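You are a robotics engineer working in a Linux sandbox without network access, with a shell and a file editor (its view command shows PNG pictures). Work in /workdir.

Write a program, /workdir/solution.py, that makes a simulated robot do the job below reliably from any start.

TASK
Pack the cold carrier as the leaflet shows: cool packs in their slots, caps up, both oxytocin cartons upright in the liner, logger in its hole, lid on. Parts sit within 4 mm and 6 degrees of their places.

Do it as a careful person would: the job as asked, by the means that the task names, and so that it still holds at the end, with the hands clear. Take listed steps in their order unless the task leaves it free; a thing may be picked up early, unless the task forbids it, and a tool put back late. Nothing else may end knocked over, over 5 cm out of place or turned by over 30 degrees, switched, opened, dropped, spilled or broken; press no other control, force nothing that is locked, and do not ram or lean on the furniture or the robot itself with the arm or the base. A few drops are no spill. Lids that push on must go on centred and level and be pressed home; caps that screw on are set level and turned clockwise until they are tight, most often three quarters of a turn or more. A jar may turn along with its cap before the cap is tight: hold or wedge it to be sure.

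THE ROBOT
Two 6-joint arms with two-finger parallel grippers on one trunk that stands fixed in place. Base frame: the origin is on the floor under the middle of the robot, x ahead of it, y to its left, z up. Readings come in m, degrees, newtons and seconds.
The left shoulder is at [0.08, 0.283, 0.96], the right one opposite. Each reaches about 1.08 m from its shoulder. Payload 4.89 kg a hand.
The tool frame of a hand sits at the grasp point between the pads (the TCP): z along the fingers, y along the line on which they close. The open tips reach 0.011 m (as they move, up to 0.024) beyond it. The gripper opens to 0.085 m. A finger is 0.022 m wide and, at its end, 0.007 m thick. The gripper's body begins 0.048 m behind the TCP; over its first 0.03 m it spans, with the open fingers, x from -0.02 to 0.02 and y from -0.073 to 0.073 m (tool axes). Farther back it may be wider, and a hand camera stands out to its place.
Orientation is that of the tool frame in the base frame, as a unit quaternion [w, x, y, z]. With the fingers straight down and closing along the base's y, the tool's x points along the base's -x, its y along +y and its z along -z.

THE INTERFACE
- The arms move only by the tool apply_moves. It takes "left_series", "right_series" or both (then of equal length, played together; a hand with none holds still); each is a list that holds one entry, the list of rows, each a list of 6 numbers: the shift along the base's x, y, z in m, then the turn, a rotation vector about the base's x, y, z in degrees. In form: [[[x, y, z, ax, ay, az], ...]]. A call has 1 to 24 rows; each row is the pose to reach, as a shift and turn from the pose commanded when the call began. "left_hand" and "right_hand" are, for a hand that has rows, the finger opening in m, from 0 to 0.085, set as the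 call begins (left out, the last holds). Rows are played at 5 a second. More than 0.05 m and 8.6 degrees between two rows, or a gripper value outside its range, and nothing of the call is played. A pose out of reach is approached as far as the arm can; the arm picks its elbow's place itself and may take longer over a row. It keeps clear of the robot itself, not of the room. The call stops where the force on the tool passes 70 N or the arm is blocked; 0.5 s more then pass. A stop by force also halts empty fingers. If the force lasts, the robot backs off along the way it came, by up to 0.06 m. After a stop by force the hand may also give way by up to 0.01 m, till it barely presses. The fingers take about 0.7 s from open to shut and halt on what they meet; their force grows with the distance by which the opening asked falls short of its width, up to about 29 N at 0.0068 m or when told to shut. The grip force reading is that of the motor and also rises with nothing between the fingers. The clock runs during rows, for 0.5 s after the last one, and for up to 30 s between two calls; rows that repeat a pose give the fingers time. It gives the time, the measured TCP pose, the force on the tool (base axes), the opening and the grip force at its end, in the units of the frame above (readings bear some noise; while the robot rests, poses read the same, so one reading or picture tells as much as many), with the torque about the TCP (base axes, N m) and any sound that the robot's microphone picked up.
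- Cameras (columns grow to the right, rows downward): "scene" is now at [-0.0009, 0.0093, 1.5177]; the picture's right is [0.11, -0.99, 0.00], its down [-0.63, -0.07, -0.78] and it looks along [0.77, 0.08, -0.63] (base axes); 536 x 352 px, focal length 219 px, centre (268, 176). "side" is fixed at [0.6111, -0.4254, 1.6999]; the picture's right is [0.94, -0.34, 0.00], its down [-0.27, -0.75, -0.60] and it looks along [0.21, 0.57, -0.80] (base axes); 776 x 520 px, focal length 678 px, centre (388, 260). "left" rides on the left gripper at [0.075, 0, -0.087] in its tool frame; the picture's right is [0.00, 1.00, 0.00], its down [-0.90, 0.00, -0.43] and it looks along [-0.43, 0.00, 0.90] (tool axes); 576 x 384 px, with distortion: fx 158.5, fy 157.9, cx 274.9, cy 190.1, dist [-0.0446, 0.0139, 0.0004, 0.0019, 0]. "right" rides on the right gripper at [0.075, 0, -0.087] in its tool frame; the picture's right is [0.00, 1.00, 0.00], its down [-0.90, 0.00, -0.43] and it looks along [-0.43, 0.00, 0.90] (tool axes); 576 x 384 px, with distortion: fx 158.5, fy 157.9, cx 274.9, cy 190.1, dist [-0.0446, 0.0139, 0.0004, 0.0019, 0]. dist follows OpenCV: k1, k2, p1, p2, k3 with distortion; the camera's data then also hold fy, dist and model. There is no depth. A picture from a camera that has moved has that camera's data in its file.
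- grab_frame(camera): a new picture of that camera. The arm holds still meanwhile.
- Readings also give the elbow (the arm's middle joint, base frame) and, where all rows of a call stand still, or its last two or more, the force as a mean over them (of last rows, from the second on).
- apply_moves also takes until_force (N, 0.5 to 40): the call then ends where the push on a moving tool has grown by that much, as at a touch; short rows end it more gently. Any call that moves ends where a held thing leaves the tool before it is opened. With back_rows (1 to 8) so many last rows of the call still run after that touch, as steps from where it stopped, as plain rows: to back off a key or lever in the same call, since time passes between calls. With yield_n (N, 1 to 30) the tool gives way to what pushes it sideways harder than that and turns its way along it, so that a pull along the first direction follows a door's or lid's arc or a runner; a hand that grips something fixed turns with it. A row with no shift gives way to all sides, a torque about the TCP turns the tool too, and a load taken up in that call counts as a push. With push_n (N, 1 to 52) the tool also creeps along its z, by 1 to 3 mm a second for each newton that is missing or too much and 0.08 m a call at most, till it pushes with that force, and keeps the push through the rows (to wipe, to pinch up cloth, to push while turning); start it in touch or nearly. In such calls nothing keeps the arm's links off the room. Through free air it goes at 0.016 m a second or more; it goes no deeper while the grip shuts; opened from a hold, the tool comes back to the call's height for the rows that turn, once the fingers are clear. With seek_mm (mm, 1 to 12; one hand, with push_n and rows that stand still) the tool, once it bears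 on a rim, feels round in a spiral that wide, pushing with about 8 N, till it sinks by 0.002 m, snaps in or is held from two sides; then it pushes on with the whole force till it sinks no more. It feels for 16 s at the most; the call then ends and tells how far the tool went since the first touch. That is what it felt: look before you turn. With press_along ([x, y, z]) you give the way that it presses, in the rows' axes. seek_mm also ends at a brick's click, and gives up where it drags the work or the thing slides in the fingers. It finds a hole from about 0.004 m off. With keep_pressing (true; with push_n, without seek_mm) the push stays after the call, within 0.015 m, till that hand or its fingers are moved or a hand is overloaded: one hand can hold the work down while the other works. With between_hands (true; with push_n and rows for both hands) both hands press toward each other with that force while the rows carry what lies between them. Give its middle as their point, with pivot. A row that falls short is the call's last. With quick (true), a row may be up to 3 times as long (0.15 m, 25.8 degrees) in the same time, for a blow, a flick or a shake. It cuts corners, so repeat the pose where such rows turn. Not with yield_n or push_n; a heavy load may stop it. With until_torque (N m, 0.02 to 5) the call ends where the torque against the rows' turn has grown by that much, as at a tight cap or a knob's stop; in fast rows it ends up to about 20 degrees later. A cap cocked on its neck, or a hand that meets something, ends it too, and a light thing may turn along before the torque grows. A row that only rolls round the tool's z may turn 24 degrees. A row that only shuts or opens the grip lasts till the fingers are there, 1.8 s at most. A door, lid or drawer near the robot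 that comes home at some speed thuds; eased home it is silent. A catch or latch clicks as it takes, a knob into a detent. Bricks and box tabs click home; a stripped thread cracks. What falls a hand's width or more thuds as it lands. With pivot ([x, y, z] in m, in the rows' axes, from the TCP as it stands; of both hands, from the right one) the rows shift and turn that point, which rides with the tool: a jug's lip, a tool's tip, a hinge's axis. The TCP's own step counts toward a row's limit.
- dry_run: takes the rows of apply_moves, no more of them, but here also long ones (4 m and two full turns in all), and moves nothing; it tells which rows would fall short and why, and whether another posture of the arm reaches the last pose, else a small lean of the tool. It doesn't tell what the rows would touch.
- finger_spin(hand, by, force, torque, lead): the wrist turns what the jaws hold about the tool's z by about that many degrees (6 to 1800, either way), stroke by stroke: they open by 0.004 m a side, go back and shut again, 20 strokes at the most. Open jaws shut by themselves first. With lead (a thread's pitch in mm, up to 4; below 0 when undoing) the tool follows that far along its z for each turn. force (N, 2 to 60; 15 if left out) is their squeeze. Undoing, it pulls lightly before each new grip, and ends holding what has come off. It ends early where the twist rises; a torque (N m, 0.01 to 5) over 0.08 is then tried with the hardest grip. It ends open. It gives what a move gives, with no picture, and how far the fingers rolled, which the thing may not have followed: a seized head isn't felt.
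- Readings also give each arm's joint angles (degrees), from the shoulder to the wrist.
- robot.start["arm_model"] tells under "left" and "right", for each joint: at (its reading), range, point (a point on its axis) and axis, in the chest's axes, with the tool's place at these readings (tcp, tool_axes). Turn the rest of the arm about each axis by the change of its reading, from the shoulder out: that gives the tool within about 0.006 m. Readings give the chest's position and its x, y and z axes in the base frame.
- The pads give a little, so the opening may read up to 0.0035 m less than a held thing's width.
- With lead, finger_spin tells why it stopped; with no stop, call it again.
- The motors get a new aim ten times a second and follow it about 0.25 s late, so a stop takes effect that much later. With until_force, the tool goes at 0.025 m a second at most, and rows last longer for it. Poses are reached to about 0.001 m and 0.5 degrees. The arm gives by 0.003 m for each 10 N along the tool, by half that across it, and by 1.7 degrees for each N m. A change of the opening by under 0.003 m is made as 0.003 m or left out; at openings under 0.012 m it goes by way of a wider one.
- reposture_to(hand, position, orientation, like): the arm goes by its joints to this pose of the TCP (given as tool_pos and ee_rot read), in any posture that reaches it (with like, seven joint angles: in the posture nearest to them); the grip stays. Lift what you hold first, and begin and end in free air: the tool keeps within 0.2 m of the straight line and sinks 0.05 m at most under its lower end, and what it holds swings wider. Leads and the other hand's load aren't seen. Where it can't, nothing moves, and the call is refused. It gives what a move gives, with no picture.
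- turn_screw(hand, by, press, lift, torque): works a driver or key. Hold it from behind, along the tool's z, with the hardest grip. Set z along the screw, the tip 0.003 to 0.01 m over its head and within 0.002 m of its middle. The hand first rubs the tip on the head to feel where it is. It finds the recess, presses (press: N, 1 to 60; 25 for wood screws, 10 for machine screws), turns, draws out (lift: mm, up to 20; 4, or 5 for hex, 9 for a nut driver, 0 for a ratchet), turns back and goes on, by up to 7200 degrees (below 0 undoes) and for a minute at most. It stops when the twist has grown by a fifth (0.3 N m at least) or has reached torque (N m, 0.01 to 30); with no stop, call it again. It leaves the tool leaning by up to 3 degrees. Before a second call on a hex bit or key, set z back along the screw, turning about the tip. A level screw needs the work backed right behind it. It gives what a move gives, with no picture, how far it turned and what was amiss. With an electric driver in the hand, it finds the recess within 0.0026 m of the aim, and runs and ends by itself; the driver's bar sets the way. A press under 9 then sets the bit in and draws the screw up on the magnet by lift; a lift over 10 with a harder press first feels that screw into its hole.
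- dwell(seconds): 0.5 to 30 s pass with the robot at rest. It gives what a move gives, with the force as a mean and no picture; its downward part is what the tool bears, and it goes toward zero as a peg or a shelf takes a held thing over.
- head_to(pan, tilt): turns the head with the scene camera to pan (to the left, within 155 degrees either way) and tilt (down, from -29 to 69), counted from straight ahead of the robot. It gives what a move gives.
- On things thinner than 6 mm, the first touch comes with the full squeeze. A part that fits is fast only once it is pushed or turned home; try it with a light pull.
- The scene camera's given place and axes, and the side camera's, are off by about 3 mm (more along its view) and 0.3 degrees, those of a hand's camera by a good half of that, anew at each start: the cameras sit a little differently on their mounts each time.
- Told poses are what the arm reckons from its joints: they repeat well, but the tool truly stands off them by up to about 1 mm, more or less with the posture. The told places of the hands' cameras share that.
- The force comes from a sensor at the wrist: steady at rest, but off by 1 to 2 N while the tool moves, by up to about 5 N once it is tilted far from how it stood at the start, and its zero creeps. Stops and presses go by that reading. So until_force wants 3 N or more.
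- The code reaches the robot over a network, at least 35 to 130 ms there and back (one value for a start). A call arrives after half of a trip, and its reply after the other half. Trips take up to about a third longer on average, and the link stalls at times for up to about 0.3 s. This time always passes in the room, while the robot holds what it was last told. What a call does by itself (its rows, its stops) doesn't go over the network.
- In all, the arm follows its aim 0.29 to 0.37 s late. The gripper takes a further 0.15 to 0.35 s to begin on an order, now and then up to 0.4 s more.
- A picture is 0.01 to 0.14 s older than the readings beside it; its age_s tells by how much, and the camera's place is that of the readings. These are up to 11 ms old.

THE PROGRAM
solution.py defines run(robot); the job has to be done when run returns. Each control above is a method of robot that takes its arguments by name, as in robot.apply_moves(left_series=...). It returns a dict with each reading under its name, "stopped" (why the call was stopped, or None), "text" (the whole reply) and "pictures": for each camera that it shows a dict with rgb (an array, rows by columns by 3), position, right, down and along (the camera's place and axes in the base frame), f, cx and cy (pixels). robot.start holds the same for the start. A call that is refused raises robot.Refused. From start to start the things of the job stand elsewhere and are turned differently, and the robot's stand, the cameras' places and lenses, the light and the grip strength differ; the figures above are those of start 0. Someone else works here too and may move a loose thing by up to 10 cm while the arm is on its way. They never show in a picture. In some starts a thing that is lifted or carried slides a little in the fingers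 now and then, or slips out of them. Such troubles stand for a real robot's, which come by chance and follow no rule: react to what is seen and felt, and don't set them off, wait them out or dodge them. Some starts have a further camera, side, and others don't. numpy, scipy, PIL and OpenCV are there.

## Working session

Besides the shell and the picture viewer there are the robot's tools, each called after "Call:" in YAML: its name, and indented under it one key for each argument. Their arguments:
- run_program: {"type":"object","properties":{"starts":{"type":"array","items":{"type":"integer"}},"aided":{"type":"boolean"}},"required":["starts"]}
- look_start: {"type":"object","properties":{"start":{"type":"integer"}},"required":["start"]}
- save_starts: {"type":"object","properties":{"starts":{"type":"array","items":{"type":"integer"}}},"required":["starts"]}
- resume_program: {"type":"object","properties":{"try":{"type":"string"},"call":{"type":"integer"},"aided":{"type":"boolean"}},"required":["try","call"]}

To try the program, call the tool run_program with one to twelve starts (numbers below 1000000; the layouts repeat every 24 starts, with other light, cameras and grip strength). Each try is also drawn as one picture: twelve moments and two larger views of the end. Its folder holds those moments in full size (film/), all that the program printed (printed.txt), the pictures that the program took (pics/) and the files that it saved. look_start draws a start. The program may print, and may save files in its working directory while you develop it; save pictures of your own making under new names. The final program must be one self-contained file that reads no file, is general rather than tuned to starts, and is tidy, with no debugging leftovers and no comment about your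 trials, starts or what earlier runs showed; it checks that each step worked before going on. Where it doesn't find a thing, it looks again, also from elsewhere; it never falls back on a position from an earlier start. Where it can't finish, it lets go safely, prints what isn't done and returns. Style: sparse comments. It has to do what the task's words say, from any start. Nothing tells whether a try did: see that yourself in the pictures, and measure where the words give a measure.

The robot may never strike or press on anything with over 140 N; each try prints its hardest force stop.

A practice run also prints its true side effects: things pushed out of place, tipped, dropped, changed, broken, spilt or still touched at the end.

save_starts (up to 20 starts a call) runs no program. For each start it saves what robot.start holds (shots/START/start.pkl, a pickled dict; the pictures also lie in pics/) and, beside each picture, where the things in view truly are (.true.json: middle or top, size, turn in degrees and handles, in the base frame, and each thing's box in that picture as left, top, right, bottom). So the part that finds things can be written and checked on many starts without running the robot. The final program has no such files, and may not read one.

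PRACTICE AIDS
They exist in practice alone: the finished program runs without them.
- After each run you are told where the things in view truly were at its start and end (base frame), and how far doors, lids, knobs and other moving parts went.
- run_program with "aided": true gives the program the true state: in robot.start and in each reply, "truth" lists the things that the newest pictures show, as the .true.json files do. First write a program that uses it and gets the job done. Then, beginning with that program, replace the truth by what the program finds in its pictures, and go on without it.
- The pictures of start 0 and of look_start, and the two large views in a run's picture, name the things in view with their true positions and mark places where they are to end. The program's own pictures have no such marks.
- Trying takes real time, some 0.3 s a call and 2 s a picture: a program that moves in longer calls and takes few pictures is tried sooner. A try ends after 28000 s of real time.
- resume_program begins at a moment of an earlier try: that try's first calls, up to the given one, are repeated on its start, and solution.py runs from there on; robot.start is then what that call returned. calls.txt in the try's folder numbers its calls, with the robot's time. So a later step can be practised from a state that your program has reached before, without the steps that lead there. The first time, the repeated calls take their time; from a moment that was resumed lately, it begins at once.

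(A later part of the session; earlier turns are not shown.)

```bash
cd /workdir && wc -l dev/p*.py && cat dev/p1_geometry.py dev/p2_models.py
```

```text
  202 dev/p1_geometry.py
   98 dev/p2_models.py
  285 dev/p3_vision.py
  194 dev/p4_hand.py
  303 dev/p5_scene.py
  378 dev/p6_job.py
 1460 total
"""Pack the cold carrier: cool packs, liner, cartons, logger, lid.

Each hand camera is calibrated on the carrier. Parts are found by colour and located by
fitting their outlines; grips are chosen for reach and clearance; each part is measured
again in the fingers, lowered by touch and checked in its seat.
"""
import contextlib
import functools
import itertools
from collections import namedtuple

import cv2
import numpy as np
from scipy.spatial.transform import Rotation

MM = 0.001
X, Y, Z = np.eye(3)
DOWN = np.diag([-1.0, 1.0, -1.0, 1.0])


# ---------------------------------------------------------------- poses

def frame(rot=np.eye(3), pos=(0, 0, 0)):
    t = np.eye(4)
    t[:3, :3], t[:3, 3] = rot, pos
    return t


def shift(x=0.0, y=0.0, z=0.0):
    return frame(pos=(x, y, z))


def turn(axis, degrees):
    return twist(np.r_[0, 0, 0, np.asarray(axis) * np.radians(degrees)])


def twist(v):
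    return frame(cv2.Rodrigues(np.array(v[3:], float))[0], v[:3])


def inv(t):
    return frame(t[:3, :3].T, -t[:3, :3].T @ t[:3, 3])


def place(t, points):
    return points @ t[:3, :3].T + t[:3, 3]


def rotvec(rot):
    return Rotation.from_matrix(rot[:3, :3]).as_rotvec()


def angle(a, b):
    return np.degrees(np.arccos(np.clip(np.dot(a, b), -1, 1)))


def heading(v):
    return np.degrees(np.arctan2(v[1], v[0]))


def unit(v):
    return v / np.maximum(np.linalg.norm(v, axis=-1, keepdims=True), 1e-12)


def raised(t, dz):
    return shift(z=dz) @ t


def at_height(t, z):
    return raised(t, z - t[2, 3])


def gap(a, b):
    """Distance and angle between two poses."""
    return np.linalg.norm(a[:3, 3] - b[:3, 3]), np.degrees(np.linalg.norm(rotvec(inv(a) @ b)))


def close(a, b, millimetres, degrees):
    distance, turned = gap(a, b)
    return distance < millimetres * MM and turned < degrees


def between(a, b, axis=Z, laps=0, bow=np.zeros(3), step=0.04):
    """Poses from a to b: axis swings the short way while the pose spins about it."""
    change = b @ inv(a)
    end = change[:3, :3] @ axis
    swing = unit(np.cross(axis, end)) * np.radians(angle(axis, end))
    spin = rotvec(twist(np.r_[0, 0, 0, -swing]) @ change) @ axis + 2 * np.pi * laps
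    way = b[:3, 3] - a[:3, 3]
    rows = max((np.linalg.norm(way) + np.pi * np.linalg.norm(bow)) / step,
               np.degrees(np.linalg.norm(swing) + abs(spin)) / 8, 1)
    return [frame((twist(np.r_[0, 0, 0, s * swing]) @ twist(np.r_[0, 0, 0, s * spin * axis]) @ a)[:3, :3],
                  a[:3, 3] + s * way + np.sin(np.pi * s) * bow)
            for s in np.linspace(0, 1, int(np.ceil(rows)) + 1)[1:]]


class Boxes:
    """Oriented boxes, each given as (pose of the middle, half sizes)."""

    def __init__(self, boxes):
        self.rot = np.array([t[:3, :3] for t, _ in boxes]).reshape(-1, 3, 3)
        self.mid = np.array([t[:3, 3] for t, _ in boxes]).reshape(-1, 3)
        self.half = np.array([h for _, h in boxes]).reshape(-1, 3)
        extent = (np.abs(self.rot) @ self.half[..., None])[..., 0]
        self.low, self.high = self.mid - extent, self.mid + extent

    def local(self, points, which=slice(None)):
        return (points[None] - self.mid[which, None]) @ self.rot[which]

    def distance(self, points, which=slice(None)):
        d = np.abs(self.local(points, which)) - self.half[which, None]
        outside = np.sqrt((np.maximum(d, 0) ** 2).sum(2))
        return (outside + np.minimum(d.max(2), 0)).min(0, initial=1.0)

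    def crossing(self, starts, steps, which=slice(None), grow=0.0):
        """Where each line enters and leaves each box."""
        start, step, half = self.local(starts, which), steps[None] @ self.rot[which], self.half[which, None] + grow
        step = np.where(np.abs(step) < 1e-9, 1e-9, step)
        a, b = (-half - start) / step, (half - start) / step
        return np.minimum(a, b).max(2), np.maximum(a, b).min(2)

    def hide(self, eye, points, beyond=-1.5 * MM):
        """Which rays from eye meet a box before they have passed their points by this much."""
        rays = points - eye
        enter, leave = self.crossing(eye[None], unit(rays))
        return ((enter < leave) & (enter > 0) & (enter < np.linalg.norm(rays, axis=1) + beyond)).any(0)

    def near(self, points, margin):
        """The points and boxes that may come within the margin of each other, or one under the other."""
        which = np.ones(len(self.mid), bool)
        for _ in range(2):
            if len(points):
                which &= (self.high + margin > points.min(0)).all(1)
                which &= (self.low - margin < points.max(0))[:, :2].all(1)
                points = points[points[:, 2] < self.high[which, 2].max(initial=0) + margin]
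        return points, which

    def room(self, points, most=10 * MM):
        return self.distance(*self.near(points, most)).min(initial=most)

    def rise(self, points, margin):
        """How far the points have to go up to clear every box by the margin."""
        points, which = self.near(points, margin)
        enter, leave = self.crossing(points, Z[None], which, margin)
        return leave[enter < leave].max(initial=0.0)


def box(x0, x1, y0, y1, z0, z1):
    """A box from its limits in millimetres."""
    lo, hi = np.array([x0, y0, z0]) * MM, np.array([x1, y1, z1]) * MM
    return frame(pos=(lo + hi) / 2), np.abs(hi - lo) / 2


def post(sx, sy, z0, z1):
    return box(-sx / 2, sx / 2, -sy / 2, sy / 2, z0, z1)


def moved(t, boxes, grow=0.0):
    return [(t @ m, h + grow) for m, h in boxes]


def skin(block, pitch):
    """Points on the faces of a box, with their normals and the area each stands for."""
    t, half = block
    points, normals, areas = [], [], []
    for k in range(3):
        i, j = (k + 1) % 3, (k + 2) % 3
        ni, nj = (max(1, int(np.ceil(2 * half[a] / pitch))) for a in (i, j))
        for side, u, v in itertools.product((-1, 1), range(ni), range(nj)):
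            p = np.zeros(3)
            p[[i, j, k]] = (2 * u + 1) / ni - 1, (2 * v + 1) / nj - 1, side
            points.append(p * half)
            normals.append(side * t[:3, k])
            areas.append(4 * half[i] * half[j] / (ni * nj))
    return place(t, np.array(points)), np.array(normals), np.array(areas)


def shell(block, pitch):
    """Points on the faces, edges and corners of a box."""
    t, half = block
    axes = [np.linspace(-1, 1, int(np.ceil(2 * h / pitch)) + 1) for h in half]
    grid = np.stack(np.meshgrid(*axes), -1).reshape(-1, 3)
    return place(t, grid[np.abs(grid).max(1) > 0.999] * half)


def hull(sx, sy, z0, z1, corner=0.0, edge=0.0, at=(0, 0)):
    """Vertices of a box with rounded upright corners and rounded top and bottom edges (mm)."""
    quarter = np.radians(np.linspace(0, 90, 7 if corner else 1))
    rings = np.radians(np.linspace(0, 90, 4 if edge else 1))
    points = []
    for a, b, qx, qy in itertools.product(quarter, rings, (-1, 1), (-1, 1)):
        r = corner - edge + edge * np.cos(b)
        x = at[0] + qx * (sx / 2 - corner + r * np.cos(a))
        y = at[1] + qy * (sy / 2 - corner + r * np.sin(a))
        rise = edge * (1 - np.sin(b))
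        points += [(x, y, z0 + rise), (x, y, z1 - rise)]
    return np.array(points) * MM


def rod(diameter, z0, z1, edge=0.0, at=(0, 0)):
    return hull(diameter, diameter, z0, z1, diameter / 2, edge, at)

# ---------------------------------------------------------------- the things

SAMPLES = 160


class Model:
    """One kind of thing, about the middle of its foot; sizes are in millimetres.

    faces: (box, colour, weight); a later box is painted over an earlier one.
    outlines: (convex points, colour inside, colour outside, way it faces, boxes that hide it, sure).
    key: (colour, height, radius) within which that colour shows from any side.
    symmetry: the turn after which it is the same again; twins: turns at which its outline is.
    holds: (turns of the jaws, width, half breadth and height range of the gripped faces).
    """

    def __init__(self, name, solids, faces, outlines, key, symmetry, twins=(0,), holds=(), stand=None):
        self.name, self.solids, self.holds, self.stand = name, solids, holds, stand
        self.symmetry, self.twins = symmetry, twins
        self.outlines = [(*o[:4], Boxes(o[4]), o[5]) for o in outlines]
        self.colour, self.key_height, self.key_radius = key[0], key[1] * MM, key[2] * MM
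        self.shell = np.vstack([shell(b, 10 * MM) for b in solids])
        self.size = np.ptp(self.shell, axis=0)
        self.middle = np.array([0, 0, self.size[2] / 2])
        rows = []
        for n, (block, _, weight) in enumerate(faces):
            points, normals, areas = skin(block, 3.1 * MM)
            over = Boxes([f[0] for f in faces[n + 1:]]).distance(points) < 0.3 * MM
            within = Boxes([f[0] for f in faces[:n]]).distance(points + 0.2 * MM * normals) < 0
            rows.append(np.c_[points, normals, areas * weight, np.full(len(areas), n)][~over & ~within])
        rows = np.random.default_rng(0).permutation(np.vstack(rows))
        rows = rows[np.lexsort((np.round(rows[:, 2] / self.size[2] * 5), *rows[:, 3:6].T, rows[:, 7]))]
        self.area = rows[:, 6].sum()
        rows = rows[np.searchsorted(np.cumsum(rows[:, 6]), (np.arange(SAMPLES) + 0.5) / SAMPLES * self.area)]
        self.points, self.normals = rows[:, :3], rows[:, 3:6]
        self.colours = np.array([faces[int(n)][1] for n in rows[:, 7]])


HOLE = (48.6, -48.6)
CARRIER = Model(
    "carrier", [post(148, 148, 0, 86), post(128, 128, 86, 94)],
    faces=[(post(144, 144, 0, 86), "blue", 0.5), (post(143, 143, 86, 86.1), "blue", 2),
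           (post(128, 128, 86, 94), "white", 1.5),
           (post(116, 68, 94, 94.1), "white", 0), (post(68, 116, 94, 94.1), "white", 0),
           (post(100, 144.1, 23, 68), "white", 0), (post(144.1, 100, 23, 68), "white", 0)],
    outlines=[(hull(128.9, 128.9, 86, 93.6, 2.2), "white", "blue", None, [post(144, 144, 0, 85)], True),
              (hull(147.6, 147.6, 0.9, 86.5, 8.2, 0.7), "blue", None, None, [post(128, 128, 86, 94)], True),
              (hull(101.6, 0, 22.7, 69, at=(0, -74)), "white", "blue", -Y, [], False),
              (rod(19.5, 94, 94, at=HOLE), "dark", "white", Z, [], False)],
    key=("blue", 86, 72), symmetry=360, twins=(0, 90, 180, 270))
PACK = Model(
    "cool pack", [post(64, 20, 0, 98), post(13.6, 9, 98, 106), post(9, 13.6, 98, 106)],
    faces=[(post(62, 19, 0, 97), "teal", 1), (post(11, 11, 97, 106), "white", 3)],
    outlines=[(hull(63.6, 19.8, 0, 98.4, 4.2, 4.2), "teal", None, None, [post(18, 18, 98, 107)], True),
              (rod(14.1, 98, 106, 1), "white", "teal", None, [post(60, 17, 0, 97)], False)],
    key=("teal", 60, 3), symmetry=180, stand=post(80, 52, -4, 20),
    holds=[((90, 270), 64, 8, 3, 96), ((0, 180), 20, 29, 3, 96)])
LINER = Model(
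    "liner", [post(66, 66, 0, 86)],
    faces=[(post(66, 66, 0, 86), "yellow", 1)],
    outlines=[(hull(65.5, 65.5, 1.8, 86.3, 3), "yellow", None, None, [], True)],
    key=("yellow", 50, 3), symmetry=90, holds=[((0, 90, 180, 270), 66, 32, 0, 86)])
CARTON = Model(
    "carton", [post(57, 28, 0, 100)],
    faces=[(post(57, 28, 0, 45.5), "white", 0.4), (post(57, 28, 45.5, 100), "purple", 1),
           (post(57, 28, 100, 100.1), "white", 0)],
    outlines=[(hull(56.3, 27.5, 44.7, 100), "purple", None, None, [box(-32, 32, -17, 0, 97, 103)], True),
              (hull(59, 14.7, 100, 100, at=(0, -7.45)), "white", "purple", Z, [], False),
              (hull(57.5, 27.6, -0.5, 45.5), "white", None, None, [post(59, 30, 43, 100)], False)],
    key=("purple", 73, 8), symmetry=360, twins=(0, 180),
    holds=[((90, 270), 57, 14, 0, 100), ((0, 180), 28, 28, 0, 100)])
LOGGER = Model(
    "logger", [post(17.6, 17.6, 0, 84)],
    faces=[(post(13, 13, 0, 26), "orange", 1), (post(13, 13, 26, 59), "white", 0),
           (post(13, 13, 59, 64.5), "orange", 1), (post(13, 13, 64.5, 84), "dark", 1)],
    outlines=[(rod(17.6, 0, 64.5), "orange", None, None, [post(21, 21, 62, 84), post(21, 21, 27, 59)], True),
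              (rod(17.5, 65.6, 83.4, 0.8), "dark", None, None, [], True)],
    key=("orange", 45, 20), symmetry=0, stand=post(40, 40, -4, 14),
    holds=[(range(0, 360, 30), 17.6, 5, 0, 82)])
LID = Model(
    "lid", [post(148, 148, 0, 47), post(70, 16, 47, 72)],
    faces=[(post(144, 144, 0, 47), "blue", 1), (post(66, 14, 47, 72), "white", 3)],
    outlines=[(hull(147.3, 147.3, 0.4, 47.7, 8, 0.7), "blue", None, None, [post(72, 20, 48, 73)], True),
              (hull(70.5, 17.1, 45, 72.4, 5, 5), "white", "blue", None, [post(140, 140, 0, 50)], False)],
    key=("blue", 35, 25), symmetry=180, holds=[((90, 270), 70, 6, 48, 70), ((0, 180), 16, 30, 48, 70)])


def seat(x, y, z, yaw=0):
    return shift(x * MM, y * MM, z * MM) @ turn(Z, yaw)


# In the leaflet's order: the kind, its seats in the carrier, and the height of the seats' mouths.
STEPS = [(PACK, [seat(0, 47, 14), seat(47, 0, 14, 90), seat(-47, 0, 14, 90), seat(0, -47, 14)], 94 * MM),
         (LINER, [seat(0, 0, 14)], 94 * MM),
         (CARTON, [seat(0, 15, 18), seat(0, -15, 18)], 118 * MM),
         (LOGGER, [seat(*HOLE, 34)], 94 * MM),
         (LID, [seat(0, 0, 86)], 94 * MM)]
```

```bash
cd /workdir && cat dev/p3_vision.py
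```

```text
# ---------------------------------------------------------------- seeing

HUES = {"teal": (163, 198, 0.25), "blue": (203, 240, 0.3), "purple": (255, 320, 0.2),
        "yellow": (35, 62, 0.45), "orange": (8, 33, 0.42)}


def ramp(v, lo, hi):
    return np.clip((v - lo) / (hi - lo), 0, 1)


def colour_maps(rgb):
    """White-balanced picture and, for each colour, how surely a pixel shows it."""
    img = rgb.astype(np.float32)
    top, low = img.max(2), img.min(2)
    pale = (top - low < 0.3 * top) & (top < 250)
    pale &= top >= np.percentile(top[pale], 70)
    img /= np.median(img[pale], axis=0)
    hue, sat, val = cv2.split(cv2.cvtColor(cv2.GaussianBlur(img, (0, 0), 0.6), cv2.COLOR_RGB2HSV))
    maps = {name: ramp(hue, lo - 4, lo + 2) * ramp(hue, hi + 4, hi - 2) * ramp(sat, s - 0.08, s + 0.08)
            * ramp(sat * val, 0.03, 0.07) for name, (lo, hi, s) in HUES.items()}
    plain = 1 - np.minimum(sum(maps.values()), 1)
    maps["dark"] = plain * ramp(val, 0.52, 0.4)
    maps["white"] = plain * ramp(val, 0.3, 0.42)
    return img, maps


def sample(img, uv):
    at = np.clip(uv, -9, 9999).astype(np.float32).reshape(len(uv), -1, 2)
    values = cv2.remap(img, at, None, cv2.INTER_LINEAR, borderMode=cv2.BORDER_REPLICATE)
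    return values.reshape(uv.shape[:-1] + img.shape[2:])


def camera_pose(pic):
    u, _, vt = np.linalg.svd(np.array([pic["right"], pic["down"], pic["along"]], float).T)
    return frame(u @ vt, pic["position"])


class View:
    """A picture, its camera's pose and the robot's parts that stand in its way."""

    def __init__(self, pic):
        self.told = self.pose = camera_pose(pic)
        self.focal = np.array([pic["f"], pic.get("fy", pic["f"])])
        self.centre = np.array([pic["cx"], pic["cy"]])
        self.dist = np.array(pic.get("dist", np.zeros(5)), float)
        self.img, self.maps = colour_maps(pic["rgb"])
        self.size = np.array(self.img.shape[1::-1])
        self.blind = np.zeros(self.img.shape[:2], np.float32)

    @property
    def eye(self):
        return self.pose[:3, 3]

    def local(self, points):
        return (points - self.eye) @ self.pose[:3, :3]

    def lens(self, c):
        depth = np.maximum(c[..., 2], 5 * MM)
        x, y = c[..., 0] / depth, c[..., 1] / depth
        k1, k2, p1, p2, k3 = self.dist
        r = np.minimum(x * x + y * y, 7)
        bent = (x * k + 2 * p1 * x * y + p2 * (r + 2 * x * x), y * k + p1 * (r + 2 * y * y) + 2 * p2 * x * y)
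        return np.stack(bent, -1) * self.focal + self.centre

    def project(self, points):
        return self.lens(self.local(points))

    def shows(self, uv):
        return ((uv > 3) & (uv < self.size - 4)).all(-1) & (sample(self.blind, uv) < 0.5)

    def cover(self, boxes, grow=0):
        """Mask of the pixels that these boxes cover."""
        mask = np.zeros(self.img.shape[:2], np.uint8)
        for block in boxes:
            c = self.local(shell(block, max(block[1].max() / 2, MM)))
            c = c[c[:, 2] > 8 * MM]
            if len(c) > 2:
                uv = np.clip(self.lens(c), -3000, 3000)
                cv2.fillConvexPoly(mask, cv2.convexHull(np.round(uv).astype(np.int32)), 1)
        return cv2.dilate(mask, np.ones((2 * grow + 1,) * 2, np.uint8)).astype(np.float32)

    def outline(self, points, spacing):
        """Evenly spaced points on the outline of a convex body, and the outward image normals there."""
        c = self.local(points)
        if c[:, 2].min() < 10 * MM:
            return np.zeros((0, 3)), np.zeros((0, 2))
        ring = cv2.convexHull((c[:, :2] / c[:, 2:]).astype(np.float32), returnPoints=False)[:, 0]
        a, b = points[ring], points[np.roll(ring, -1)]
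        side = self.project(b) - self.project(a)
        length = np.linalg.norm(side, axis=1)
        ends = np.cumsum(length)
        s = np.arange(spacing / 2, ends[-1], max(min(spacing, ends[-1] / 24), ends[-1] / 300, 0.5))
        i = np.searchsorted(ends, s)
        near = [np.searchsorted(ends, (s + d) % ends[-1]) for d in (-1.5, 1.5)]
        straight = (unit(side[near[0]]) * unit(side[near[1]])).sum(1) > 0.7
        p = b[i] + (a[i] - b[i]) * ((ends[i] - s) / length[i])[:, None]
        along = unit(self.project(p + 1e-4 * unit(b[i] - a[i])) - self.project(p))
        return p[straight], np.c_[along[:, 1], -along[:, 0]][straight]

    def edge(self, uv, normal, inner, outer, reach):
        """Distance along each normal to where colour inner gives way, and whether it does."""
        steps = np.arange(-reach - 2, reach + 2.01, 0.5)
        line = uv[:, None] + steps[None, :, None] * normal[:, None]
        own = sample(self.maps[inner], line)
        other = sample(self.maps[outer], line) if outer else 1 - own
        rgb = sample(self.img, line)
        jump = np.linalg.norm(rgb[:, 6:-2] - rgb[:, 2:-6], axis=2)
        fits = np.minimum(own[:, :-8] + own[:, 1:-7], other[:, 8:] + other[:, 7:-1]) / 2
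        score = ramp(fits, 0.3, 0.7) * np.sqrt(jump) / (1 + (steps[4:-4] / (reach + 1)) ** 2)
        best = score.argmax(1)
        rows = np.arange(len(uv))
        found = (fits[rows, best] > 0.45) & (jump[rows, best] > 0.04)
        d = steps[4:-4][best]
        window = np.linspace(-2, 2, 9)
        for _ in range(3):
            rgb = sample(self.img, uv[:, None] + (d[:, None] + window)[..., None] * normal[:, None])
            rgb -= rgb.mean(2, keepdims=True) * (inner != "dark")
            span = rgb[:, 0] - rgb[:, -1]
            share = ((rgb - rgb[:, -1:]) * span[:, None]).sum(2) / np.maximum((span ** 2).sum(1), 1e-6)[:, None]
            d = d + np.clip((np.clip(share, -0.2, 1.2).sum(1) - 0.5) / 2 - 2, -0.7, 0.7)
        return d, found


class Others:
    """What may hide a thing, and what has its colour, so that no edge shows against it."""

    def __init__(self, blocks=(), alike=()):
        self.solid, self.wide, self.alike = (
            Boxes(moved(np.eye(4), b, grow * MM)) for b, grow in ((blocks, 0.7), (blocks, 3), (alike, 3)))

    def blur(self, eye, points):
        return self.wide.hide(eye, points, -8 * MM) | self.alike.hide(eye, points, 1)


class Match:
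    """Points of a model's outlines, paired with the edges found for them in one view."""

    def __init__(self, view, model, pose, others, reach):
        self.view, self.tried = view, 0
        rows = [np.zeros((0, 8))]
        eye = place(inv(pose), view.eye)
        shown = [o for o in model.outlines if o[3] is None or unit(eye - o[0][0]) @ o[3] > 0.15]
        traced = [view.outline(place(pose, o[0]), 2.5) for o in shown]
        for (p, normal), (_, inner, outer, _, core, sure) in zip(traced, shown):
            if not len(p):
                continue
            uv, local = view.project(p), place(inv(pose), p)
            rest = view.project(np.vstack([np.zeros((0, 3))] + [q for q, _ in traced if q is not p]))
            keep = np.linalg.norm(uv[:, None] - rest, axis=2).min(1, initial=9) > (2.7 if len(rest) > 60 else 0)
            keep &= view.shows(uv) & ~others.solid.hide(view.eye, p) & ~core.hide(eye, local)
            if keep.any():
                local, uv, normal = local[keep], uv[keep], normal[keep]
                d, found = view.edge(uv, normal, inner, outer, reach)
                self.tried += sure * (found | ~others.blur(view.eye, p[keep])).sum()
                rows.append(np.c_[local, uv + d[:, None] * normal, normal, np.full(len(d), sure)][found])
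        rows = np.vstack(rows)
        self.points, self.uv, self.normal, self.sure = rows[:, :3], rows[:, 3:5], rows[:, 5:7], rows[:, 7] > 0

    def error(self, pose, camera=None):
        camera = self.view.pose if camera is None else camera
        return ((self.view.lens(place(inv(camera) @ pose, self.points)) - self.uv) * self.normal).sum(1)


def spread(x, y, z, ax, ay, az):
    """How far a pose may be off: shifts in millimetres, turns in degrees."""
    return np.r_[np.array([x, y, z]) * MM, np.radians([ax, ay, az])]


RESTING = spread(20, 20, 0.8, 0.1, 0.1, 20)
FREE = spread(15, 15, 15, 15, 15, 20)


def settle(errors, x, scale):
    """Robust least squares on pixel errors; x counts in spreads, its last entry is the edges' bias."""
    for _ in range(3):
        r = errors(x)
        slope = np.array([errors(x + 1e-3 * e) - r for e in np.eye(len(x))]) * 1e3
        slope[-1] = 0.1
        r = r + 0.1 * x[-1]
        weighted = slope * 2 / (1 + (r / scale) ** 2)
        x = x - np.linalg.solve(weighted @ slope.T + np.eye(len(x)), weighted @ r + x)
    return x


def agreement(model, poses, views, others=None, stride=1):
    """For each pose, how well its visible faces show their colours, and their area in pixels."""
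    poses = np.array(poses)
    if len(poses) > 1000:
        return np.hstack([agreement(model, p, views, others, stride) for p in np.array_split(poses, 2)])
    rot, colours = poses[:, :3, :3].transpose(0, 2, 1), model.colours[::stride]
    points, normals = model.points[::stride] @ rot + poses[:, None, :3, 3], model.normals[::stride] @ rot
    kinds = {colour: colours == colour for colour in set(colours)}
    right, seen = np.zeros((2, len(kinds), len(poses)))
    for view in views:
        back, uv = view.eye - points, view.project(points)
        range2 = np.einsum("kni,kni->kn", back, back)
        area = np.maximum(np.einsum("kni,kni->kn", back, normals), 0) / (range2 * np.sqrt(range2))
        area *= model.area / len(colours) * view.focal.prod() * view.shows(uv)
        if others:
            area *= ~others.solid.hide(view.eye, points.reshape(-1, 3)).reshape(area.shape)
        for n, (colour, own) in enumerate(kinds.items()):
            right[n] += (area[:, own] * sample(view.maps[colour], uv[:, own])).sum(1)
            seen[n] += area[:, own].sum(1)
    total = seen.sum(0)
    shares = np.log(0.1 + 0.9 * right / np.maximum(seen, 1e-9))
    return np.array([np.exp((seen * shares).sum(0) / np.maximum(total, 1e-9)) * (total > 1), total])


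class Fit:
    """The pose near a guess at which a model's outlines meet the pictures' edges, and how well they do."""

    def __init__(self, model, guess, views, others, sigma, anchor, reaches=(5, 3, 2)):
        rest = inv(anchor) @ guess

        def pose(x):
            return anchor @ twist(x[:6] * sigma) @ rest

        def errors(x):
            return np.concatenate([m.error(pose(x)) for m in matches])

        areas = [agreement(model, [guess], [v], others)[1][0] for v in views]
        views = [views[i] for i in np.argsort(areas)[::-1][:4]]
        x = np.zeros(7)
        for reach in reaches:
            matches = [Match(v, model, pose(x), others, reach) for v in views]
            x = settle(errors, x, reach / 3)
        self.pose, self.surprise, off = pose(x), x @ x, np.abs(errors(x))
        self.evidence = np.exp(-(off / 0.7) ** 2).sum()
        (self.fill,), (self.area,) = agreement(model, [self.pose], views, others)
        self.edges = (off < 1)[np.concatenate([m.sure for m in matches])].sum()
        self.support = self.edges / max(sum(m.tried for m in matches), 1)
        self.score = self.fill * self.support
        self.rank = self.score * self.edges / (self.edges + 25)
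        self.good = self.fill > 0.55 and self.support > 0.55 and self.edges >= 12


def likely_places(model, centres, views):
    """Those of the centres round which most views show the model's colour."""
    hits, looks = np.zeros((2, len(centres)))
    for view in views:
        away = cv2.distanceTransform((view.maps[model.colour] < 0.4).astype(np.uint8), cv2.DIST_L2, 3)
        for part in np.array_split(np.arange(len(centres)), len(centres) // 30000 + 1):
            uv = view.project(centres[part])
            pixel = np.linalg.norm(centres[part] - view.eye, axis=1) / view.focal[0]
            weight = view.shows(uv) / pixel ** 2
            hits[part] += weight * (sample(away, uv) < model.key_radius / pixel + 1.5)
            looks[part] += weight
    share = hits / (looks + 0.05 * looks.max() + 1)
    best = np.argsort(-share)[:1500]
    return centres[best[share[best] > max(0.25, 0.55 * share.max())]]


def merit(model, poses, views, others=None, stride=1):
    fill, area = agreement(model, poses, views, others, stride)
    return fill * area / (area + 0.05 * area.max() + 5)


def distinct(model, poses, merits, count):
    """The best of the poses, no two of them alike."""
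    chosen, marks = [], np.zeros((0, 2, 3))
    for pose in poses[np.argsort(-merits)[:600]]:
        mark = place(pose, model.middle * [[1], [2]])
        if len(chosen) < count and (np.abs(marks - mark).max((1, 2)) > 0.5 * model.size.min()).all():
            chosen.append(pose)
            marks = np.r_[marks, [mark]]
    return np.array(chosen)


def peaks(model, poses, views, others, count, jitter):
    """The poses that agree best with the views, each improved by trying small changes."""
    if not len(poses):
        return []
    poses, rng = np.array(poses), np.random.default_rng(0)
    poses = distinct(model, poses, merit(model, poses, views, stride=2), 3 * count)
    for scale in (1, 0.6, 0.35):
        changes = np.array([twist(v) for v in rng.normal(size=(30, 6)) * jitter * scale] + [np.eye(4)])
        middles = np.array([frame(pos=place(p, model.middle)) for p in poses])[:, None]
        tried = middles @ changes @ np.linalg.inv(middles) @ poses[:, None]
        merits = merit(model, tried.reshape(-1, 4, 4), views).reshape(len(poses), -1)
        poses = tried[np.arange(len(poses)), merits.argmax(1)]
    return list(distinct(model, poses, merit(model, poses, views, others), count))
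```

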